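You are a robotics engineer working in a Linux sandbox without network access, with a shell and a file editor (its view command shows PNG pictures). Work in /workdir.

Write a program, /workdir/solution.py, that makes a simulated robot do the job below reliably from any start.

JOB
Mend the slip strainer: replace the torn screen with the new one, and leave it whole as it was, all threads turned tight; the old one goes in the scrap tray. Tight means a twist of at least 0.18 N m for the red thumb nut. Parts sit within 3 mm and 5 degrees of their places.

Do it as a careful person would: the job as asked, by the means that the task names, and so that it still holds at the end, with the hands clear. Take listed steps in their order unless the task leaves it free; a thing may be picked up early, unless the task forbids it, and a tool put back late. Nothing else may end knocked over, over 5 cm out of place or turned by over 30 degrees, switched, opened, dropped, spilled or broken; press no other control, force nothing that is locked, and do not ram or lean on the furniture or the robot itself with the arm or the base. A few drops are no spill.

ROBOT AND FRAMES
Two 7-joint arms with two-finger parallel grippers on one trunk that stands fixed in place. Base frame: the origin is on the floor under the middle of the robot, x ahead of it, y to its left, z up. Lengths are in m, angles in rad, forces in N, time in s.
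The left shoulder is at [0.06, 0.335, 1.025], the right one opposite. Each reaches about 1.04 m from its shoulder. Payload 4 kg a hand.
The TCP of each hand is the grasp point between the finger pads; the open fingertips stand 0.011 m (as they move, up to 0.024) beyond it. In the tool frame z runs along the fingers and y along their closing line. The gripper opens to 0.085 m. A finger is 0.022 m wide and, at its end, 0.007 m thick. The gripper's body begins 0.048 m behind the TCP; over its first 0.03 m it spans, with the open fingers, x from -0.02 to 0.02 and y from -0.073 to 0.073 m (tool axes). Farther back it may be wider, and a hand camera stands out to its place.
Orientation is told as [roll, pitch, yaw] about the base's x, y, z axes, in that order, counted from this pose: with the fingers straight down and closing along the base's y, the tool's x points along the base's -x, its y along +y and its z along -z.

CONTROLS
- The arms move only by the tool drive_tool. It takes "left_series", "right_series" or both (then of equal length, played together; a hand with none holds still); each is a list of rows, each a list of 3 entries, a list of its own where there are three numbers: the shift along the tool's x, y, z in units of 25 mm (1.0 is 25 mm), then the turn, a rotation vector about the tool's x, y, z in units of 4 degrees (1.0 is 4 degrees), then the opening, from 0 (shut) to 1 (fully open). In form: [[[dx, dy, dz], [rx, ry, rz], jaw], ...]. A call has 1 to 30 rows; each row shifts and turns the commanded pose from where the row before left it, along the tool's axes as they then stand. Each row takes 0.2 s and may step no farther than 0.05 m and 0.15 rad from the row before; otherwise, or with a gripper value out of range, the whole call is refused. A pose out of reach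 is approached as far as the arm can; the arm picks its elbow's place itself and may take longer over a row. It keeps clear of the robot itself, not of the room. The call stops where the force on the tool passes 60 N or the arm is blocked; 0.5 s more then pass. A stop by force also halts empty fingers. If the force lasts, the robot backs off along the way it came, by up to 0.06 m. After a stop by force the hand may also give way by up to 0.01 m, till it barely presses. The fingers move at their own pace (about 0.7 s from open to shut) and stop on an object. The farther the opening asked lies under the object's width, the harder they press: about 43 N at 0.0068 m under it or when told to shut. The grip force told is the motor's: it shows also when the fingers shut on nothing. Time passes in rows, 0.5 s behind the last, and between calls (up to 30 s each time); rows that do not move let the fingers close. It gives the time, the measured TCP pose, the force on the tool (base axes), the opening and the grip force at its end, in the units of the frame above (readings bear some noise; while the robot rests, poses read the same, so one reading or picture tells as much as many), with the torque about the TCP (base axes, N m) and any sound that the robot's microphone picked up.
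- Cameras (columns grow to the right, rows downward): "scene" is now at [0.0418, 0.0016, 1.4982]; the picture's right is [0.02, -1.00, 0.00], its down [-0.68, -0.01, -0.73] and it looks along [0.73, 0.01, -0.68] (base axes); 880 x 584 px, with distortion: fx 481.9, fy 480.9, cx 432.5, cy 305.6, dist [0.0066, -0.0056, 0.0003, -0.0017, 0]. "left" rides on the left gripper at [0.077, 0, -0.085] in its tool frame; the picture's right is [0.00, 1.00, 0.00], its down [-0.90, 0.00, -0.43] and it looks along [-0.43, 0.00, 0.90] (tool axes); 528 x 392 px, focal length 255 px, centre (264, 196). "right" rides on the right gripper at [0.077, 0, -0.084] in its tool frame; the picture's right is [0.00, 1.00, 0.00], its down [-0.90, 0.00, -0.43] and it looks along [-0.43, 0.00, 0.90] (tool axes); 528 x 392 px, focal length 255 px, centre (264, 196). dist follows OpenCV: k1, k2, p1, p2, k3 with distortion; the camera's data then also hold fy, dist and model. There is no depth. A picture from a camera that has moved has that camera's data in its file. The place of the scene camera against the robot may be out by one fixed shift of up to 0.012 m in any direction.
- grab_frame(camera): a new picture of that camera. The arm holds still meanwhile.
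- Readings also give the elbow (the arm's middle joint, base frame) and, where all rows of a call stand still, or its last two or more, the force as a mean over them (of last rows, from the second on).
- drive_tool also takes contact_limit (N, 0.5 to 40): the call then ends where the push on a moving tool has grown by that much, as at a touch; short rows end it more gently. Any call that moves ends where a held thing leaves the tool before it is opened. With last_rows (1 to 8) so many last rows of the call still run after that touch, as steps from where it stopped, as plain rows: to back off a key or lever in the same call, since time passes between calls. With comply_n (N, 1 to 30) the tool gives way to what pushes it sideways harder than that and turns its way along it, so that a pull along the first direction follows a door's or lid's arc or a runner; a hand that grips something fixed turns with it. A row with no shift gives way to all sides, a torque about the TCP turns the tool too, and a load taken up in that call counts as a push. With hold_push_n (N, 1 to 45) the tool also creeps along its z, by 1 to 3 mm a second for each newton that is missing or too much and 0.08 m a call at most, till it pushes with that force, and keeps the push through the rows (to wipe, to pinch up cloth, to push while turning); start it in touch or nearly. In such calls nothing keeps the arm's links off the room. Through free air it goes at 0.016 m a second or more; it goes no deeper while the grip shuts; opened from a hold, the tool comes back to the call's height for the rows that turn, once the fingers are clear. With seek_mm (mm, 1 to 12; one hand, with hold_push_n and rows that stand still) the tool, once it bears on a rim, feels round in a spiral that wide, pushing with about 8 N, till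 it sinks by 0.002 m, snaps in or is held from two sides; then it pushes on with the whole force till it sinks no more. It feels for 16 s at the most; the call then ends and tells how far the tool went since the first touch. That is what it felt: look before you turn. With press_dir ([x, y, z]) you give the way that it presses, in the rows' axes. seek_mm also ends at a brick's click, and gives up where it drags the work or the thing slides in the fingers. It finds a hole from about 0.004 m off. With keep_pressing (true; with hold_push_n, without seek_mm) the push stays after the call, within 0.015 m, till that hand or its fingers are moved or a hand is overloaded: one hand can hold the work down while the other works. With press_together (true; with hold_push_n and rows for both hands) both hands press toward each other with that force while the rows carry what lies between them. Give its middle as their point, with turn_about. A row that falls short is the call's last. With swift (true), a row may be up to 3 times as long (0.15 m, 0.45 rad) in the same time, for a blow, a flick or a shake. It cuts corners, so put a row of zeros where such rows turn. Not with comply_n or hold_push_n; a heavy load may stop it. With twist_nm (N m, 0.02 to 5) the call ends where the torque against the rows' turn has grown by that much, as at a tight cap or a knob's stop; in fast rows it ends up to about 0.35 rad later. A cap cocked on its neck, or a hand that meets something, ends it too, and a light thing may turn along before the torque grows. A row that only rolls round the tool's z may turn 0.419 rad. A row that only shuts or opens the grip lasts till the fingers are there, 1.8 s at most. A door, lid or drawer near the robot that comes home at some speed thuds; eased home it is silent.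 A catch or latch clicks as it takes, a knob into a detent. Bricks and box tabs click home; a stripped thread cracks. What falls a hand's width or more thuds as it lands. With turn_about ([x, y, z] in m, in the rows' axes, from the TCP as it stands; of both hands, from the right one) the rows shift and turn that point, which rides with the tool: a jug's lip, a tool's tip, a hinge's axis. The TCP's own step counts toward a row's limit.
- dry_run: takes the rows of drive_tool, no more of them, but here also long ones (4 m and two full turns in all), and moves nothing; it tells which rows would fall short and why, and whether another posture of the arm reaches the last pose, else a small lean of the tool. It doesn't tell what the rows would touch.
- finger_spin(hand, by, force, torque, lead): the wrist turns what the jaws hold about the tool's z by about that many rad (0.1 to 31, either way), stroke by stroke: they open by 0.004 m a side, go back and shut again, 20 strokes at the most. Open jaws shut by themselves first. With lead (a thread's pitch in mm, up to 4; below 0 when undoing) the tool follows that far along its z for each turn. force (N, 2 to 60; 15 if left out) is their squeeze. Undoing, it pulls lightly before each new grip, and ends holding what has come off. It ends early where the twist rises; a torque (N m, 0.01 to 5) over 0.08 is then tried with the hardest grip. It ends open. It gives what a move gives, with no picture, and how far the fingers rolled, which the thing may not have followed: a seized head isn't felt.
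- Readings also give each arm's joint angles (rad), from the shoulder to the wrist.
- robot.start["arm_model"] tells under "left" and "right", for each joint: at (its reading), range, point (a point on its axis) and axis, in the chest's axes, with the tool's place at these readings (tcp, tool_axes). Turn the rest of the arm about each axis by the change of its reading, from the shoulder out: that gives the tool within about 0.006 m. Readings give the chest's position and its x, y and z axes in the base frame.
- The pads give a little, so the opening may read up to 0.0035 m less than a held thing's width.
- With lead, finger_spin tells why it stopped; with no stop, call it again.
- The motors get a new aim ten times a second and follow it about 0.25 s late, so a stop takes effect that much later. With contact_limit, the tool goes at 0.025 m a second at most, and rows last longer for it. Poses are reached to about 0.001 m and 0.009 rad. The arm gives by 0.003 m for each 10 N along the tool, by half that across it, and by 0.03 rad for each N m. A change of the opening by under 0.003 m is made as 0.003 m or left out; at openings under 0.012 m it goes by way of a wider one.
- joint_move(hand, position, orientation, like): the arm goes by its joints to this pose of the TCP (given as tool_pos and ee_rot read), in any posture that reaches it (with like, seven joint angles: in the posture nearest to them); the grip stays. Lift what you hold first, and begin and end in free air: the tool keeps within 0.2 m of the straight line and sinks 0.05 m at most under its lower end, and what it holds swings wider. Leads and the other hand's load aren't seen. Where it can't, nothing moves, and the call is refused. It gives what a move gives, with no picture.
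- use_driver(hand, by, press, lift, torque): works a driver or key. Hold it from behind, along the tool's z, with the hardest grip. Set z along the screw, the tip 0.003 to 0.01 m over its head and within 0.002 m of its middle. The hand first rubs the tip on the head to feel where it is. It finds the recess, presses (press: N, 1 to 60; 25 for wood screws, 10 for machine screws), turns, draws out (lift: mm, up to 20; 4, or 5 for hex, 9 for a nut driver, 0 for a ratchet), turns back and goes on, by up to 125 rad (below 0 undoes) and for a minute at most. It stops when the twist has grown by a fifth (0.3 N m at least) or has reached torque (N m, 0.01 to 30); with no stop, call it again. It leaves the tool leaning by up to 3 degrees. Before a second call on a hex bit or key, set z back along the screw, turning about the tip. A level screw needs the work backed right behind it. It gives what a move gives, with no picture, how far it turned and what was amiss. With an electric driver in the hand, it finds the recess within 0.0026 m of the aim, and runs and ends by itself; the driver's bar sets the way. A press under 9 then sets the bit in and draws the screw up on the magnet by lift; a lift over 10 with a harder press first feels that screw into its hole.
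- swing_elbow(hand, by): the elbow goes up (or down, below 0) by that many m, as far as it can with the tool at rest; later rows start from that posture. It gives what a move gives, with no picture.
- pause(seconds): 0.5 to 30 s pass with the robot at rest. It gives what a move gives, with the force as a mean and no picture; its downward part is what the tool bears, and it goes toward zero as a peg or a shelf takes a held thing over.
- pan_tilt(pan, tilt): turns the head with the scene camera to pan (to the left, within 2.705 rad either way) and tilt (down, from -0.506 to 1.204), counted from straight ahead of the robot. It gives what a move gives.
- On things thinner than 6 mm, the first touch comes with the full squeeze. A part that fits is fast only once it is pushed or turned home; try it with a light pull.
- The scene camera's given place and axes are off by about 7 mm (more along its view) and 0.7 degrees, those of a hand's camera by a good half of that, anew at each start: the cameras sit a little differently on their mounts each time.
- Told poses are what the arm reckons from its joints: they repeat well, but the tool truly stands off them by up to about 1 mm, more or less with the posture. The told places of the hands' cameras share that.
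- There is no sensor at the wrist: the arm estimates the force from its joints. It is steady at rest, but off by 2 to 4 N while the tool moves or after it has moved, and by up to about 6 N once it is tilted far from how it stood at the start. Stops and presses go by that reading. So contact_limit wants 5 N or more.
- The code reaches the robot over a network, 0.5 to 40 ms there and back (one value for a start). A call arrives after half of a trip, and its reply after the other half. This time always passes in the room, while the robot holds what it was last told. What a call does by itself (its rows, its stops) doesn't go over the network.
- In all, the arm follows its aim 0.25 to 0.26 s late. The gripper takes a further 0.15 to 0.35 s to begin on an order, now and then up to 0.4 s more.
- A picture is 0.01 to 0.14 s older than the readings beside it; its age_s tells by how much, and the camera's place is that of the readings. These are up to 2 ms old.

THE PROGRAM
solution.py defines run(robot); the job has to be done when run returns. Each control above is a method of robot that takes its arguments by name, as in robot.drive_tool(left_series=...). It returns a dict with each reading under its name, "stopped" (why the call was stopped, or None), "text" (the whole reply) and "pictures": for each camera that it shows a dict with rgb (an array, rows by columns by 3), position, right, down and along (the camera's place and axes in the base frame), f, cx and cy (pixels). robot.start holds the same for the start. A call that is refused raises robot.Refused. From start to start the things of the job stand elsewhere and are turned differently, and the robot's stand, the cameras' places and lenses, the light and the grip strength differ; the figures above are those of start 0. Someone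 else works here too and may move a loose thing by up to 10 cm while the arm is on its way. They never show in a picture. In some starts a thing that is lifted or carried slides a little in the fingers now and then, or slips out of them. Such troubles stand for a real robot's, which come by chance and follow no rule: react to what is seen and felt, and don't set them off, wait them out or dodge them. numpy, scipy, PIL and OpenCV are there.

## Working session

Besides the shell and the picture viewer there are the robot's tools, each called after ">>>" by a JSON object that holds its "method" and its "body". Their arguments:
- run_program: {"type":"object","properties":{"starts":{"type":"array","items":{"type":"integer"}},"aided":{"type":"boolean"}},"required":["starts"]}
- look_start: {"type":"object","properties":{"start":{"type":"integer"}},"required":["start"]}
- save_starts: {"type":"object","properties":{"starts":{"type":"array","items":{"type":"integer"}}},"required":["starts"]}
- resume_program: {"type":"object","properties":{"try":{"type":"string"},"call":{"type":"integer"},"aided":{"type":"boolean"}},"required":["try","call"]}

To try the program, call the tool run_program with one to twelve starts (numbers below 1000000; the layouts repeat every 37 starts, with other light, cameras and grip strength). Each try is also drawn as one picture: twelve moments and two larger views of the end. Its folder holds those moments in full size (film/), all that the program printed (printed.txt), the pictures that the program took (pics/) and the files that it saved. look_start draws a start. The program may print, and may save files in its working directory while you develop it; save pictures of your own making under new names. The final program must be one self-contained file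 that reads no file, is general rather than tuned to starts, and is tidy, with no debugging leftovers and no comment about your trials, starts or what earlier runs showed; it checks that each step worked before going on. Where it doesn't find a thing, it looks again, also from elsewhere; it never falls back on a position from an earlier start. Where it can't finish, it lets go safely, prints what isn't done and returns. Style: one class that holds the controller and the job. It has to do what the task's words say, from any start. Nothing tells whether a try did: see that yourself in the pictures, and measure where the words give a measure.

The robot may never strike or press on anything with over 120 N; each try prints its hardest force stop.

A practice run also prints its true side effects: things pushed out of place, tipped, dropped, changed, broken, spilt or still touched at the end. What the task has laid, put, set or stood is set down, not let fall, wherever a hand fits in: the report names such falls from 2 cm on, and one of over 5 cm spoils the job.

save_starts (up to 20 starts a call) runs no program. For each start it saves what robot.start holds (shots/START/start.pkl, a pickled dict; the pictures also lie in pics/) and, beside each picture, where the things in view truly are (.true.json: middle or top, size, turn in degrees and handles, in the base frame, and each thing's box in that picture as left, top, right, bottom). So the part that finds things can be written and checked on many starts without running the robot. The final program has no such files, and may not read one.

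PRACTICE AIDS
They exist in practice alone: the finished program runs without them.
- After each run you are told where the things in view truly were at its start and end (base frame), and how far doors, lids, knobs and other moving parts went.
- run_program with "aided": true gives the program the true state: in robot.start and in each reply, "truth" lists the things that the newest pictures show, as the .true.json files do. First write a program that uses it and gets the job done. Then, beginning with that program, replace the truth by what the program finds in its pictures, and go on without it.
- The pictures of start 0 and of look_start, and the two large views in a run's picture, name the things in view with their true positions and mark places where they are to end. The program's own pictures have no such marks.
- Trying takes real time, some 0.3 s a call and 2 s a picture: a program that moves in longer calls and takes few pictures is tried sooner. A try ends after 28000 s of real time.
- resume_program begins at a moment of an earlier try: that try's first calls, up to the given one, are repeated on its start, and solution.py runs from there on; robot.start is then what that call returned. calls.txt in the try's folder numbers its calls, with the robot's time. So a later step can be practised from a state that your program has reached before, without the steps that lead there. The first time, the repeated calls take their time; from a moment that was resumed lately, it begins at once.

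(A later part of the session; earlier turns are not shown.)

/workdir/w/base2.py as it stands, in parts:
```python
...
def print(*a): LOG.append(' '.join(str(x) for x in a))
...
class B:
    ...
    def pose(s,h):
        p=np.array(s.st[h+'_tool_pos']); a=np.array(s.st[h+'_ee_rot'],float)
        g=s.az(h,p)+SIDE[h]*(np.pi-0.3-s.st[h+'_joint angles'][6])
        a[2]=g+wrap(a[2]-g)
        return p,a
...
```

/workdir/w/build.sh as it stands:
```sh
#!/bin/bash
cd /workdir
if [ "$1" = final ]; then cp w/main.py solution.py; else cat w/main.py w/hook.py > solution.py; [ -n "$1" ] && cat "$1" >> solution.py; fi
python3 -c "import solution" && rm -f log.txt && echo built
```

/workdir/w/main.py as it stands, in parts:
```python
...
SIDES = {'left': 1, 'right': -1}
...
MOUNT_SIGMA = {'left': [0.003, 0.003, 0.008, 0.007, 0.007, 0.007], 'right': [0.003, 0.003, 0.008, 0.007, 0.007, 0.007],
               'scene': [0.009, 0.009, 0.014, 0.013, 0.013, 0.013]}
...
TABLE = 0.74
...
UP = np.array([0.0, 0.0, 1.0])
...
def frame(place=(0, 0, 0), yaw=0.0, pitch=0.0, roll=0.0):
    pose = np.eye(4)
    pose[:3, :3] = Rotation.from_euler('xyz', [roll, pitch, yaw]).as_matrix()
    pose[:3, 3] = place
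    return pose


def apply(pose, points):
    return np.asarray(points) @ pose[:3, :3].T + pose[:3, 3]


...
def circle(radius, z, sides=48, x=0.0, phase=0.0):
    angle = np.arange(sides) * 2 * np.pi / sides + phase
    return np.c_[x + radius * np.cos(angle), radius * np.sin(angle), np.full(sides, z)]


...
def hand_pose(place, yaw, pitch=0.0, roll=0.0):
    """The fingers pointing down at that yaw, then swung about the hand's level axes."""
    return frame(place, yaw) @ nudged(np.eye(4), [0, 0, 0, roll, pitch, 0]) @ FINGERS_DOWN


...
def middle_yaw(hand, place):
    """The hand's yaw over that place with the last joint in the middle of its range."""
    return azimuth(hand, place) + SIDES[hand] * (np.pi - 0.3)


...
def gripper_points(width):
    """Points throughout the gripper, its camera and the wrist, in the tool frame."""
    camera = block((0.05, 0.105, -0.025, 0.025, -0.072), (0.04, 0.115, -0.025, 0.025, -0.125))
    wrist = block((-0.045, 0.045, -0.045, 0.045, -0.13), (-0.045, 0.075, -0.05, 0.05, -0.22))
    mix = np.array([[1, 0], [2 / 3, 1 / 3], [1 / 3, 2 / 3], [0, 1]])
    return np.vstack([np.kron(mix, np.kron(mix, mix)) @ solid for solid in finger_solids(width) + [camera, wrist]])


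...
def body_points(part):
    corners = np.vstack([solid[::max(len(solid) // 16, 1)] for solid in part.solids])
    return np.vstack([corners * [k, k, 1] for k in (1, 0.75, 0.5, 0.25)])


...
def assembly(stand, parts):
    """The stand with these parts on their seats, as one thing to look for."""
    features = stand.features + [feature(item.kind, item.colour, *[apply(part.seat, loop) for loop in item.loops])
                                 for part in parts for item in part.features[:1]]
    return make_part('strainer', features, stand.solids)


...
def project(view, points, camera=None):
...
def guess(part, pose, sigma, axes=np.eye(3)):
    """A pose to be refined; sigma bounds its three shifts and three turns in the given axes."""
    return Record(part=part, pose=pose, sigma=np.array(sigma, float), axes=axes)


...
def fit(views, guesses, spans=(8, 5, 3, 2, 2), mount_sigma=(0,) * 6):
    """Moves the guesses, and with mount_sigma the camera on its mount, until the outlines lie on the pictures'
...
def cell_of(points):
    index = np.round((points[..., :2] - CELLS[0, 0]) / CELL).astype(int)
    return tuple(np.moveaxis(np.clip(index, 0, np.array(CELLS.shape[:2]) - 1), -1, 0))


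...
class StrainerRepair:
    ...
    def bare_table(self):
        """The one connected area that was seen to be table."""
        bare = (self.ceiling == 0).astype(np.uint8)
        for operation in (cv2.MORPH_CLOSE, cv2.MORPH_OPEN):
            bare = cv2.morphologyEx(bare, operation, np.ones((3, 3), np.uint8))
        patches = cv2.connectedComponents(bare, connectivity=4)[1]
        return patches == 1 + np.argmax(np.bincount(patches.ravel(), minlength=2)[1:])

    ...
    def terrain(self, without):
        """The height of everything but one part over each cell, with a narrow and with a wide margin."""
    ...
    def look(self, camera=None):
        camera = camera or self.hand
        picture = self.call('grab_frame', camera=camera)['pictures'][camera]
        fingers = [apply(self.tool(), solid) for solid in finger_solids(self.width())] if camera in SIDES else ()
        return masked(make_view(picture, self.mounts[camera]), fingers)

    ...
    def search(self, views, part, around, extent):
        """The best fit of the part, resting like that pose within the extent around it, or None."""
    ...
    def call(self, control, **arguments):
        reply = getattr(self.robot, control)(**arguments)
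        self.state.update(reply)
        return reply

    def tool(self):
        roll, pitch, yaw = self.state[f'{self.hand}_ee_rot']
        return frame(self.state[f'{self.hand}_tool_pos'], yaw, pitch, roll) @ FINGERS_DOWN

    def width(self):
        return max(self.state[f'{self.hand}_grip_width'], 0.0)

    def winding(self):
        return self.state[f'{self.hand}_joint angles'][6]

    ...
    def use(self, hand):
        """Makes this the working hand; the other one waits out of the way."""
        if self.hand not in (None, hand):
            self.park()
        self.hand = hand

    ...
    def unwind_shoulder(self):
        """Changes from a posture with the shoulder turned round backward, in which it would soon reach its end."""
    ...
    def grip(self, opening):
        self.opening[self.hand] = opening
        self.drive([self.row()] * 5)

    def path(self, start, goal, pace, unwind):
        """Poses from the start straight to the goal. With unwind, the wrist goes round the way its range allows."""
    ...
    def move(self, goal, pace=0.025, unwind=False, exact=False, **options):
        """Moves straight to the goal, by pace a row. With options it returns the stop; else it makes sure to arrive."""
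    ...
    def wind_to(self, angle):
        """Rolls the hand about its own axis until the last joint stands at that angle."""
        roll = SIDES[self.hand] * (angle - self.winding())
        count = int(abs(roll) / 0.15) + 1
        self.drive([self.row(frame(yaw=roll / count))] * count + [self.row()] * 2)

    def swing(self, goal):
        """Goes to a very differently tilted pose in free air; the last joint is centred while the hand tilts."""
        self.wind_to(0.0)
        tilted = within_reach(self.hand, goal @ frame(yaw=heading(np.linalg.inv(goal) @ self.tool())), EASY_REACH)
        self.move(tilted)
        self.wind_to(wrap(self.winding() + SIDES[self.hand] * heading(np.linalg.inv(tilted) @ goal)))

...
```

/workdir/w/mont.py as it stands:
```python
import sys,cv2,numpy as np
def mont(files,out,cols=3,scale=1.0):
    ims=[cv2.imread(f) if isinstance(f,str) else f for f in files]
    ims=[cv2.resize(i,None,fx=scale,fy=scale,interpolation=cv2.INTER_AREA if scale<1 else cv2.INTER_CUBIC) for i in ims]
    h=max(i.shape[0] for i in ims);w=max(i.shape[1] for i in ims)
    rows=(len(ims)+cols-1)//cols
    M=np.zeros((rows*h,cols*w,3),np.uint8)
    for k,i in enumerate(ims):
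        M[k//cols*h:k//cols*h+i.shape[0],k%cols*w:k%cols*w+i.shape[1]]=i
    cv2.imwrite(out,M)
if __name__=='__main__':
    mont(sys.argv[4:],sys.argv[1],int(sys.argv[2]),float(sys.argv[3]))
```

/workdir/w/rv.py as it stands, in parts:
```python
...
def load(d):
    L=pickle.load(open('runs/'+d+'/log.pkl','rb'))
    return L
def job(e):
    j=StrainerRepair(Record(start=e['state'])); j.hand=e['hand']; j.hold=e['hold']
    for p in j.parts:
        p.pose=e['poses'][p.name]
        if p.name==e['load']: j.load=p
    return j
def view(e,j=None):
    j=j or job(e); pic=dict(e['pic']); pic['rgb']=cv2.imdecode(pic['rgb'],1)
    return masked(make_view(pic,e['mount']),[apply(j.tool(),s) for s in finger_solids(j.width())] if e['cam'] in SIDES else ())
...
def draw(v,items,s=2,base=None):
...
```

View /workdir/w/a.png

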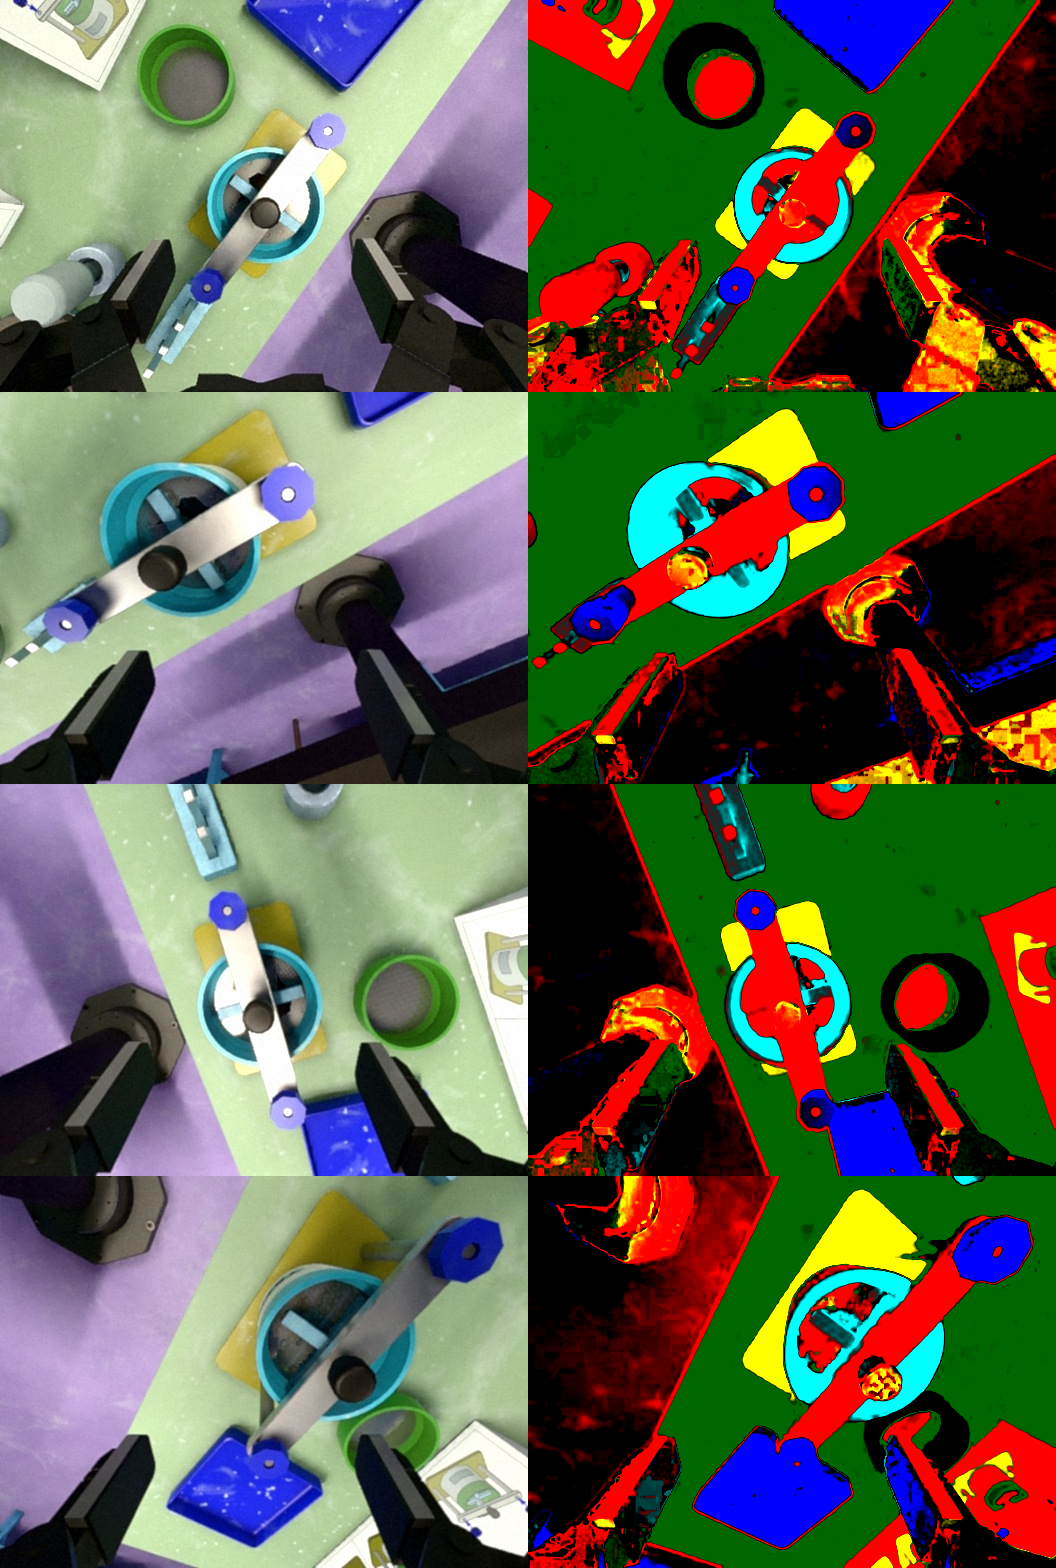

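```bash
cd /workdir; python3 - <<'EOF'
import sys; sys.path.insert(0,'w')
from rv import *
L=load('024_start1055')
ims=[]
for k in (5,6,7,8):
    e=L[k]; j=job(e); v=view(e)
    s=assembly(j.stand,j.mounted)
    print({a:b for a,b in e['pic'].items() if a!='rgb'}, e['state']['right_tool_pos'])
    print(np.linalg.inv(j.tool())@v.pose)
    ims.append(draw(v,[(s,j.stand.pose)],1))
mont(ims,'w/a.png',2)
EOF
```

```text
{'position': array([0.6688, 0.0158, 1.0425]), 'right': array([-0.5437, -0.8393, -0.0032]), 'down': array([-0.7596,  0.4903,  0.4273]), 'along': array([-0.357 ,  0.2348, -0.9042]), 'f': 254.6, 'cx': 264.0, 'cy': 196.0, 'age_s': 0.027} [0.6045, 0.0574, 0.9579]
[[-0.0012 -0.9024 -0.4309  0.0769]
 [ 1.      0.0004 -0.0035  0.    ]
 [ 0.0032 -0.4309  0.9025 -0.0843]
 [ 0.      0.      0.      1.    ]]
{'position': array([0.6692, 0.1362, 1.0947]), 'right': array([ 0.9409, -0.3386, -0.0057]), 'down': array([-0.3365, -0.9368,  0.0958]), 'along': array([-0.0378, -0.0883, -0.9953]), 'f': 254.6, 'cx': 264.0, 'cy': 196.0, 'age_s': 0.046} [0.6543, 0.0953, 0.9893]
[[-0.0003 -0.9043 -0.4268  0.0766]
 [ 1.     -0.0006  0.0008 -0.0005]
 [-0.001  -0.4268  0.9042 -0.0845]
 [ 0.      0.      0.      1.    ]]
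{'position': array([0.5657, 0.1259, 1.0344]), 'right': array([0.8511, 0.5249, 0.0095]), 'down': array([ 0.4701, -0.7702,  0.431 ]), 'along': array([ 0.2335, -0.3623, -0.9023]), 'f': 254.6, 'cx': 264.0, 'cy': 196.0, 'age_s': 0.024} [0.6069, 0.0605, 0.9501]
[[ 0.0008 -0.9032 -0.4291  0.0771]
 [ 1.     -0.0004  0.0026 -0.0002]
 [-0.0025 -0.4292  0.9032 -0.0845]
 [ 0.      0.      0.      1.    ]]
{'position': array([0.5595, 0.0773, 1.0227]), 'right': array([-0.1854,  0.9826,  0.0009]), 'down': array([0.7563, 0.1422, 0.6386]), 'along': array([ 0.6274,  0.1191, -0.7696]), 'f': 254.6, 'cx': 264.0, 'cy': 196.0, 'age_s': 0.027} [0.6533, 0.0949, 0.96]
[[-0.0007 -0.9019 -0.432   0.0773]
 [ 0.9999 -0.0017  0.0022 -0.    ]
 [-0.0027 -0.432   0.9019 -0.0841]
 [ 0.      0.      0.      1.    ]]
```

View /workdir/w/a.png

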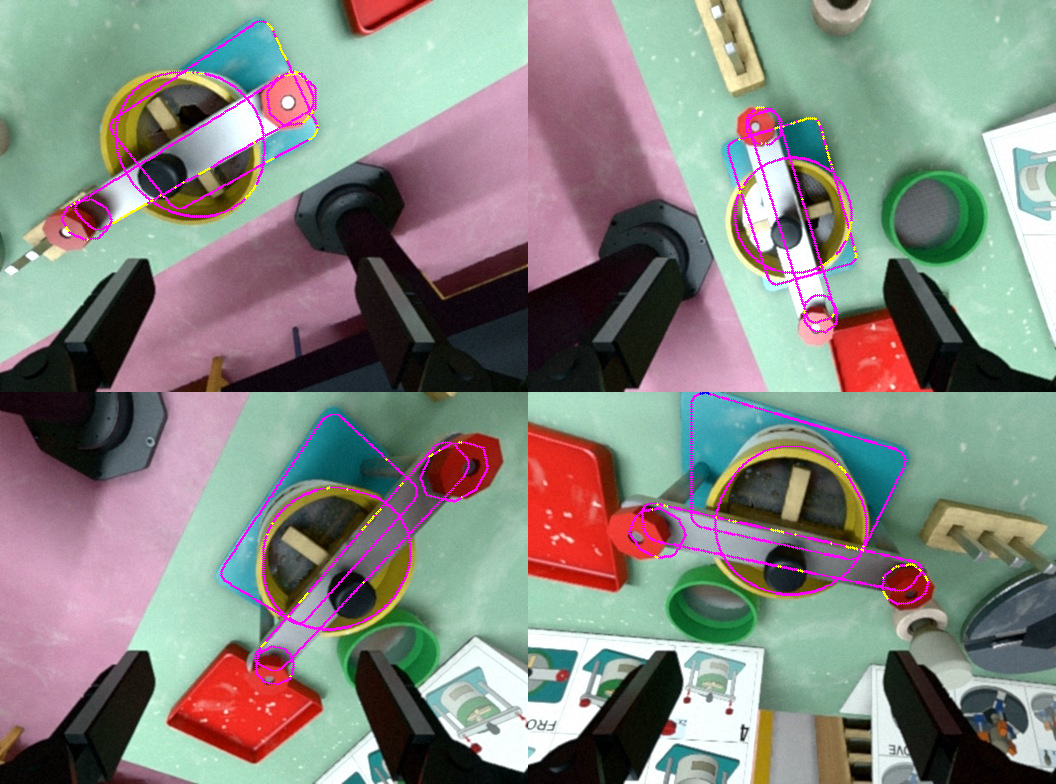

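```bash
cd /workdir; grep -h "= calibrate" runs/0{1[2-9],2}*_start*/log.txt | grep -o "mount \[.*\]" | tr -d 'mount[]' | python3 -c "
import sys,numpy as np
a=np.array([[float(x) for x in l.split()] for l in sys.stdin if len(l.split())==3]); a=np.unique(a.round(4),axis=0); print(len(a),a.std(0),a.min(0),a.max(0)); print(np.sort(a[:,2])[[0,1,2,3,-4,-3,-2,-1]])"
python3 - <<'EOF'
import sys; sys.path.insert(0,'w')
from rv import *
import time
L=load('024_start1055')
j=job(L[5]); s=assembly(j.stand,j.mounted)
for depth in (0,0.006,0.012,0.018,-0.006):
    views=[view(L[k]) for k in (5,6,7,8)]
    for v in views: v.pose=v.pose@frame(depth*UP)
    t=time.time(); S=[j.search([v],s,j.stand.pose,(0.14,0.14)) for v in views]
    whole=guess(s,j.stand.pose,[0.02,0.02,0,0,0,0.1])
    m=fit(views,[whole],(16,12,8,6,4),MOUNT_SIGMA['right'])
    print(depth,[x and round(x.merit,2) for x in S],'%.1f'%(time.time()-t),(frame(depth*UP)@m)[:3,3],round(whole.seen,2),round(whole.agreement,2))
EOF
```

```text
119 [0.00262287 0.0023997  0.00482519] [-0.0071 -0.0057 -0.0093] [0.0057 0.0052 0.0132]
[-0.0093 -0.009  -0.009  -0.0071  0.0108  0.0115  0.0116  0.0132]
0 [None, None, None, None] 5.5 [ 0.0039 -0.0044  0.0142] 0.52 0.94
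0.006 [None, np.float64(0.22), None, None] 5.5 [ 0.0039 -0.0044  0.0142] 0.52 0.94
0.012 [np.float64(0.2), np.float64(0.32), np.float64(0.26), np.float64(0.16)] 5.7 [ 0.0039 -0.0044  0.0142] 0.52 0.94
0.018 [np.float64(0.44), np.float64(0.36), np.float64(0.4), np.float64(0.51)] 6.0 [ 0.0038 -0.0044  0.0142] 0.52 0.94
-0.006 [None, None, None, None] 5.3 [ 0.0038 -0.0044  0.0142] 0.52 0.94
```

```bash
cd /workdir; cat > w/exp6.py <<'EOF'


def experiment(j):
    for hand in SIDES:
        j.use(hand)
        j.unwind_shoulder()
    j.call('pan_tilt', pan=-0.1, tilt=0.12)
    j.hand = 'right'
    place = np.array([0.45, -0.05, 1.33])
    m = middle_yaw('right', place)
    view_dir = np.arctan2(place[1], place[0] - 0.05)
    for yaw in (view_dir - np.pi / 2, view_dir - np.pi, view_dir - 1.25 * np.pi, view_dir - 1.5 * np.pi):
        j.move(hand_pose(place, yaw), unwind=True)
        j.grip(0.03)
        j.look('scene')
EOF
w/build.sh w/exp6.py
```

```text
built
```

>>> {"method": "run_program", "body": {"starts": [1054], "aided": true}}

```text
start 1054: the program ran to its end; ended at 12 s after 7 calls; force stops 0; side effects: none; picture: runs/025_start1054/film.png
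truly, at the start (base frame, m): strainer stand middle [0.644, 0.16, 0.811], turned -97.0 degrees; new screen middle [0.813, 0.135, 0.76], turned 173.0 degrees; brush bridge middle [0.644, 0.16, 0.853], turned -97.0 degrees; red thumb nut middle [0.654, 0.244, 0.876], turned -97.0 degrees; red thumb nut middle [0.634, 0.076, 0.876], turned -97.0 degrees; torn screen middle [0.644, 0.16, 0.827], turned -97.0 degrees; mend scrap top [0.7, -0.128, 0.744], turned -90.0 degrees; square rod middle [0.655, 0.424, 0.781], turned -90.0 degrees; square rod middle [0.655, 0.46, 0.781], turned -90.0 degrees; scrap tray middle [0.7, -0.128, 0.754], turned -90.0 degrees; square rod middle [0.655, 0.496, 0.781], turned -90.0 degrees; rod block middle [0.655, 0.46, 0.752], turned -90.0 degrees
truly, at the end (base frame, m): strainer stand middle [0.644, 0.16, 0.811], turned -97.0 degrees; new screen middle [0.813, 0.135, 0.76], turned 173.0 degrees; brush bridge middle [0.644, 0.16, 0.853], turned -97.0 degrees; red thumb nut middle [0.654, 0.244, 0.876], turned -97.0 degrees; red thumb nut middle [0.634, 0.076, 0.876], turned -97.0 degrees; torn screen middle [0.644, 0.16, 0.827], turned -97.0 degrees; mend scrap top [0.7, -0.128, 0.744], turned -90.0 degrees; square rod middle [0.655, 0.496, 0.781], turned -90.0 degrees; square rod middle [0.655, 0.46, 0.781], turned -90.0 degrees; square rod middle [0.655, 0.424, 0.781], turned -90.0 degrees; rod block middle [0.655, 0.46, 0.752], turned -90.0 degrees
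{self.hand} hand does not reach its goal')
InterruptedError: the right hand does not reach its goal

calls 7 time 12 cpu 0
```

```bash
cd /workdir; cat > w/exp6.py <<'EOF'


def experiment(j):
    for hand in SIDES:
        j.use(hand)
        j.unwind_shoulder()
    j.call('pan_tilt', pan=-0.1, tilt=0.6)
    j.hand = 'right'
    place = np.array([0.52, 0.08, 1.15])
    j.move(hand_pose([0.55, -0.05, 1.15], middle_yaw('right', place)), unwind=True)
    z = np.array([0.15, np.sin(1.25), -np.cos(1.25)]); z /= np.linalg.norm(z)
    ray = place - 0.1 * z - np.array([0.05, 0, 1.5])
    x = np.cross(ray, z); x /= np.linalg.norm(x)
    goal = frame(place); goal[:3, :3] = np.c_[x, np.cross(z, x), z]
    j.swing(goal)
    j.grip(0.03)
    j.look('scene')
    w = j.winding()
    for k in (1, 2):
        j.wind_to(w - np.sign(w) * k * np.pi / 4)
        j.look('scene')
EOF
w/build.sh w/exp6.py
```

```text
built
```

>>> {"method": "run_program", "body": {"starts": [1054], "aided": true}}

```text
start 1054: the program ran to its end; ended at 24 s after 13 calls; force stops 0; side effects: none; picture: runs/026_start1054/film.png
truly, at the start (base frame, m): strainer stand middle [0.644, 0.16, 0.811], turned -97.0 degrees; new screen middle [0.813, 0.135, 0.76], turned 173.0 degrees; brush bridge middle [0.644, 0.16, 0.853], turned -97.0 degrees; red thumb nut middle [0.654, 0.244, 0.876], turned -97.0 degrees; red thumb nut middle [0.634, 0.076, 0.876], turned -97.0 degrees; torn screen middle [0.644, 0.16, 0.827], turned -97.0 degrees; mend scrap top [0.7, -0.128, 0.744], turned -90.0 degrees; square rod middle [0.655, 0.424, 0.781], turned -90.0 degrees; square rod middle [0.655, 0.46, 0.781], turned -90.0 degrees; scrap tray middle [0.7, -0.128, 0.754], turned -90.0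 degrees; square rod middle [0.655, 0.496, 0.781], turned -90.0 degrees; rod block middle [0.655, 0.46, 0.752], turned -90.0 degrees
truly, at the end (base frame, m): strainer stand middle [0.644, 0.16, 0.811], turned -97.0 degrees; new screen middle [0.813, 0.135, 0.76], turned 173.0 degrees; brush bridge middle [0.644, 0.16, 0.853], turned -97.0 degrees; red thumb nut middle [0.654, 0.244, 0.876], turned -97.0 degrees; red thumb nut middle [0.634, 0.076, 0.876], turned -97.0 degrees; torn screen middle [0.644, 0.16, 0.827], turned -97.0 degrees; mend scrap top [0.7, -0.128, 0.744], turned -90.0 degrees; square rod middle [0.655, 0.496, 0.781], turned -90.0 degrees; square rod middle [0.655, 0.46, 0.781], turned -90.0 degrees; square rod middle [0.655, 0.424, 0.781], turned -90.0 degrees; rod block middle [0.655, 0.46, 0.752], turned -90.0 degrees
calls 13 time 24 cpu 1
```

```bash
cd /workdir; cat > w/t28.py <<'EOF'
import sys; sys.path.insert(0,'w')
from rv import *
L=load('026_start1054')
ims=[]
for e in L:
    j=job(e); v=view(e); T=j.tool(); s=3
    im=cv2.resize(np.ascontiguousarray(v.image[...,::-1]).astype(np.uint8),None,fx=s,fy=s,interpolation=cv2.INTER_CUBIC)
    P=lambda p: tuple(((project(v,apply(T,np.array([p],float)))[0]+.5)*s).astype(int).tolist())
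    ray=np.linalg.inv(T)@v.pose[:,3]; ray=ray[:2]/np.linalg.norm(ray[:2]); side=np.array([-ray[1],ray[0]]); side*=np.sign(side[np.argmax(abs(side))]); print(side)
    for u in np.arange(-0.1,0.121,0.02):
        cv2.line(im,P([*(u*side),0.02]),P([*(u*side),-0.3]),(0,200,255) if abs(u)>1e-6 else (0,0,255),1); cv2.putText(im,'%d'%round(u*1000),P([*(u*side),0.04]),0,0.45,(255,0,0),1)
    for z in np.arange(-0.3,0.021,0.02):
        cv2.line(im,P([*(-0.1*side),z]),P([*(0.12*side),z]),(0,200,255),1); cv2.putText(im,'%d'%round(-z*1000),P([*(0.13*side),z]),0,0.4,(255,0,0),1)
    if len(sys.argv)>1:
        for p in gripper_points(j.width()): cv2.circle(im,P(p),1,(255,0,255),-1)
    c=np.array(P([0,0,-0.12])); ims.append(im[max(c[1]-290,0):c[1]+290,max(c[0]-400,0):c[0]+500])
mont(ims,'w/a.png',1)
EOF
python3 w/t28.py
```

```text
[0.9998 0.0185]
[ 0.7167 -0.6974]
[0.018  0.9998]
```

View /workdir/w/a.png

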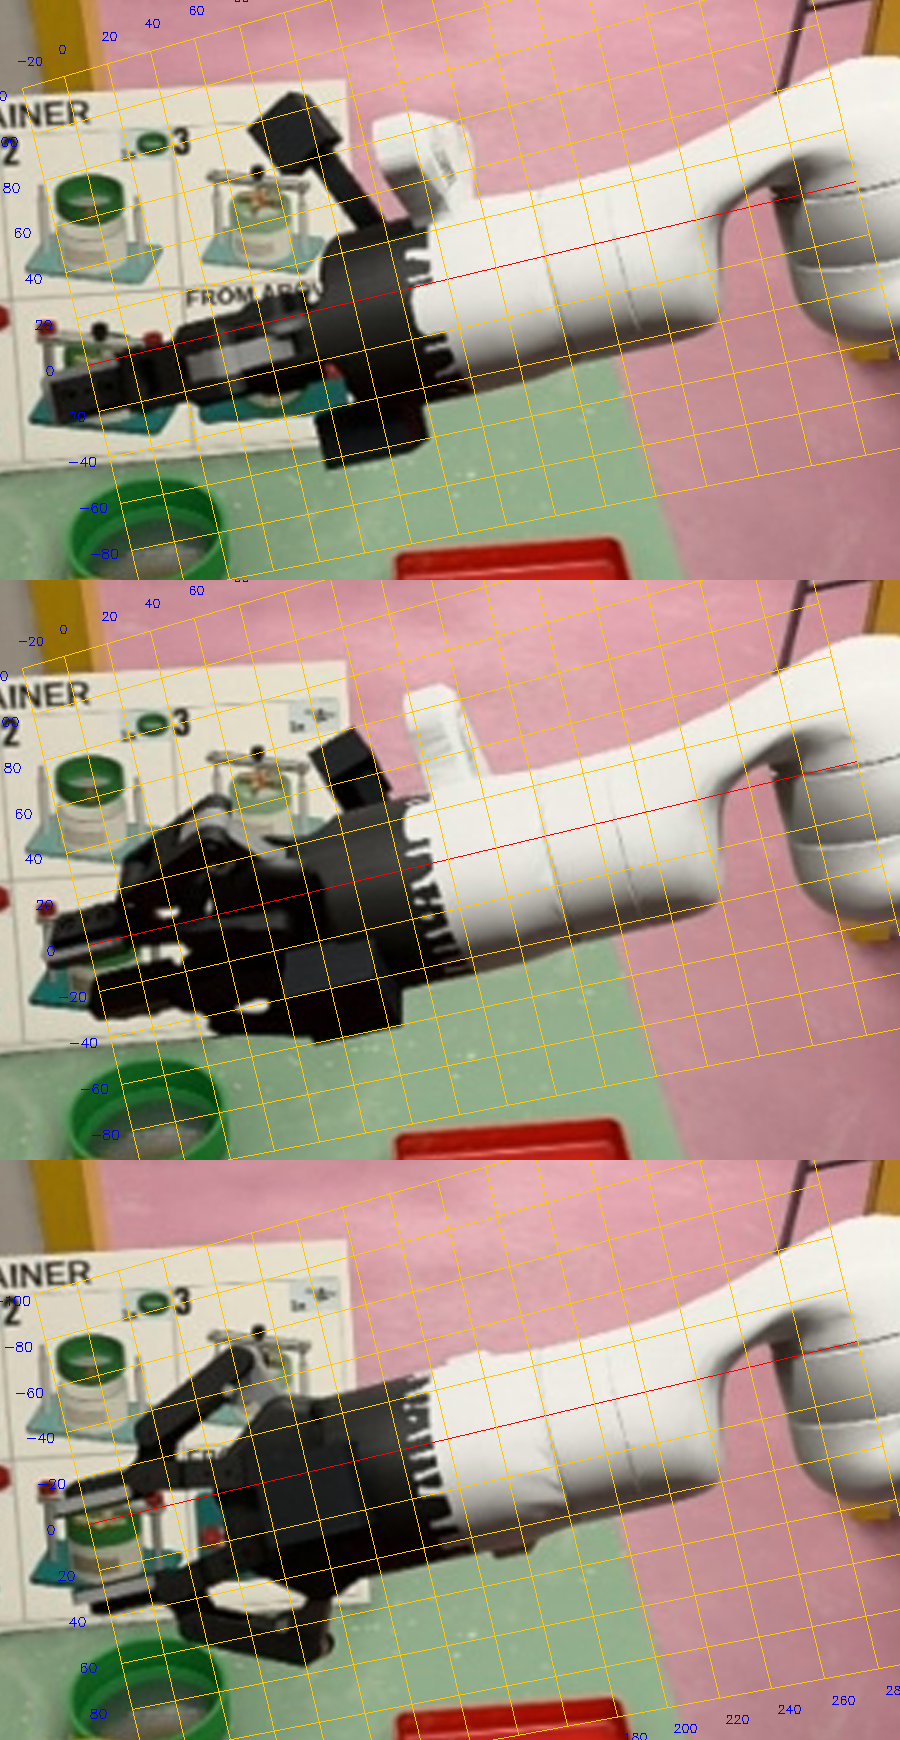

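```bash
cd /workdir; cat w/t13.py; python3 - <<'EOF'
import sys; sys.path.insert(0,'w')
from rv import *
L=load('024_start1050'); e=L[72]; j=job(e); j.ceiling=pickle.load(open('runs/024_start1050/map.pkl','rb'))['ceiling']
j.mounted=[j.new,j.bridge]
for p in j.parts: print(p.name,p.pose[:3,3])
goal=frame([0.6866,0.0375,0.8830+0.025],np.radians(-124))@np.linalg.inv(j.hold)
H=j.terrain(j.load)[1]; G=np.vstack([gripper_points(j.width()),apply(j.hold,body_points(j.load))])
for pose in j.path(j.tool(),goal,0.02,True):
    pl=apply(pose,G); d=H[cell_of(pl)]-pl[:,2]; print(pose[:2,3],round(pose[2,3]+d.max()+0.015,3),G[d.argmax()])
im=np.clip((H-TABLE)/0.2*255,0,255).astype(np.uint8); im=np.dstack([im,im+40*j.bare_table().astype(np.uint8),im])
cv2.imwrite('w/a.png',cv2.resize(im[::-1,::-1],None,fx=4,fy=4,interpolation=0))
EOF
grep -n "choose_goal\|= plan" runs/024_start1050/log.txt | cut -c1-150
```

```text
import glob,time
from rv import *
def mapim(j):
    h=j.terrain(None)[0]-TABLE; im=cv2.applyColorMap(np.clip(h/0.28*255,0,255).astype(np.uint8),cv2.COLORMAP_JET); im[(h<=0)&j.bare_table()]=(90,140,90); im[(h<=0)&~j.bare_table()]=60
    return cv2.resize(im[::-1,::-1][10:150,50:250],None,fx=2,fy=2,interpolation=cv2.INTER_NEAREST)
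ims=[]
for d in sorted(glob.glob('runs/'+sys.argv[1])):
    L=load(d[5:]); e=next(e for e in L if all(p is not None for p in e['poses'].values())); j=job(e); j.load=None
    j.ceiling=pickle.load(open(d+'/map.pkl','rb'))['ceiling']; out=[d[-9:]]; t=time.time()
    for part,dest in [(j.nuts[0],'table'),(j.nuts[1],'table'),(j.bridge,'table'),(j.torn,'tray'),(j.new,'seat'),(j.bridge,'seat'),(j.nuts[1],'seat'),(j.nuts[0],'seat')]:
        if part in j.nuts and dest=='table':
            j.hand=h=j.nearer_hand(part.pose[:3,3]); g=np.linalg.inv(part.pose)@j.spinning_pose(part)
        else:
            p=j.plan(part,dest)
            if p is None: out.append('NONE '+part.name); continue
            h,g=p.hand,p.grasp
        j.hand=h; j.hold=np.linalg.inv(g); goal=j.choose_goal(part,dest); T=j.terrain(part); P=gripper_points(part.opening)
        out.append('%s%.1f+%.1f/%.2f/%.0fcm'%(h[0],j.strain(h,part.pose@g,part.lift,T,P),j.strain(h,goal@g,part.lift,T,P),lean(g@FINGERS_DOWN),100*np.linalg.norm((goal-part.pose)[:2,3]))); part.pose=goal
        if part in j.mounted: j.mounted.remove(part)
        if dest=='seat': j.mounted.append(part)
        if part is j.torn: ims.append(mapim(j))
    print(*out,'%.0fs'%(time.time()-t))
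mont(ims,'w/a.png',4,1)
strainer stand [ 0.6806 -0.0473  0.74  ]
scrap tray [ 0.6989 -0.2759  0.74  ]
brush bridge [ 0.6803 -0.0478  0.8665]
torn screen [ 0.699  -0.2759  0.764 ]
new screen [ 0.6813 -0.0466  0.8263]
first thumb nut [ 0.5689 -0.081   0.748 ]
second thumb nut [0.5901 0.2295 0.748 ]
[0.5876 0.224 ] 0.783 [-0.0099 -0.0001  0.0261]
[0.595  0.2093] 0.783 [-0.0099 -0.0001  0.0261]
[0.6023 0.1945] 0.783 [-0.0099 -0.0001  0.0261]
[0.6097 0.1798] 0.783 [-0.0099 -0.0001  0.0261]
[0.617 0.165] 0.783 [-0.0099 -0.0001  0.0261]
[0.6244 0.1503] 0.783 [-0.0099 -0.0001  0.0261]
[0.6317 0.1356] 0.813 [-0.014  0.073 -0.092]
[0.6391 0.1208] 0.843 [-0.014   0.0538 -0.0443]
[0.6464 0.1061] 0.866 [-0.014   0.0441 -0.0204]
[0.6538 0.0914] 0.897 [-0.012   0.0318 -0.004 ]
[0.6611 0.0766] 0.923 [-0.011   0.0221  0.0236]
[0.6685 0.0619] 0.925 [-0.0099 -0.0001  0.0261]
[0.6758 0.0471] 0.925 [-0.0099 -0.0001  0.0261]
[0.6832 0.0324] 0.925 [-0.0099 -0.0001  0.0261]
98:    = plan brush bridge table right lean 0.25 [0.6100 0.1200 0.7960 y60 l0.0] (0.4s)
99:    = choose_goal table [0.5700 -0.0800 0.7480 y-15 l0.0] (0.5s)
183:    = plan brush bridge table right lean 0.25 [0.6100 0.1200 0.7960 y60 l0.0] (0.4s)
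184:    = choose_goal table [0.5900 0.2300 0.7480 y-120 l0.0] (0.6s)
226:    = plan brush bridge table right lean 0.25 [0.6100 0.1200 0.7960 y60 l0.0] (0.4s)
260:    = choose_goal table [0.6100 0.1200 0.7960 y60 l0.0] (0.4s)
297:    = plan torn screen tray right lean 0.00 [0.6999 -0.2792 0.7640 y59 l0.0] (0.1s)
328:    = choose_goal tray [0.6999 -0.2792 0.7640 y74 l0.0] (0.0s)
376:    = plan new screen seat left lean 0.00 [0.6814 -0.0475 0.8270 y-63 l0.0] (0.1s)
410:    = choose_goal seat [0.6814 -0.0475 0.8270 y-63 l0.0] (0.0s)
449:    = plan brush bridge seat right lean 0.25 [0.6806 -0.0478 0.8680 y86 l0.0] (0.0s)
484:    = choose_goal seat [0.6806 -0.0478 0.8680 y86 l0.0] (0.0s)
537:    = plan second thumb nut seat right lean 0.30 [0.6866 0.0375 0.8830 y-139 l0.0] (0.1s)
566:    = choose_goal seat [0.6866 0.0375 0.8830 y-124 l0.0] (0.0s)
```

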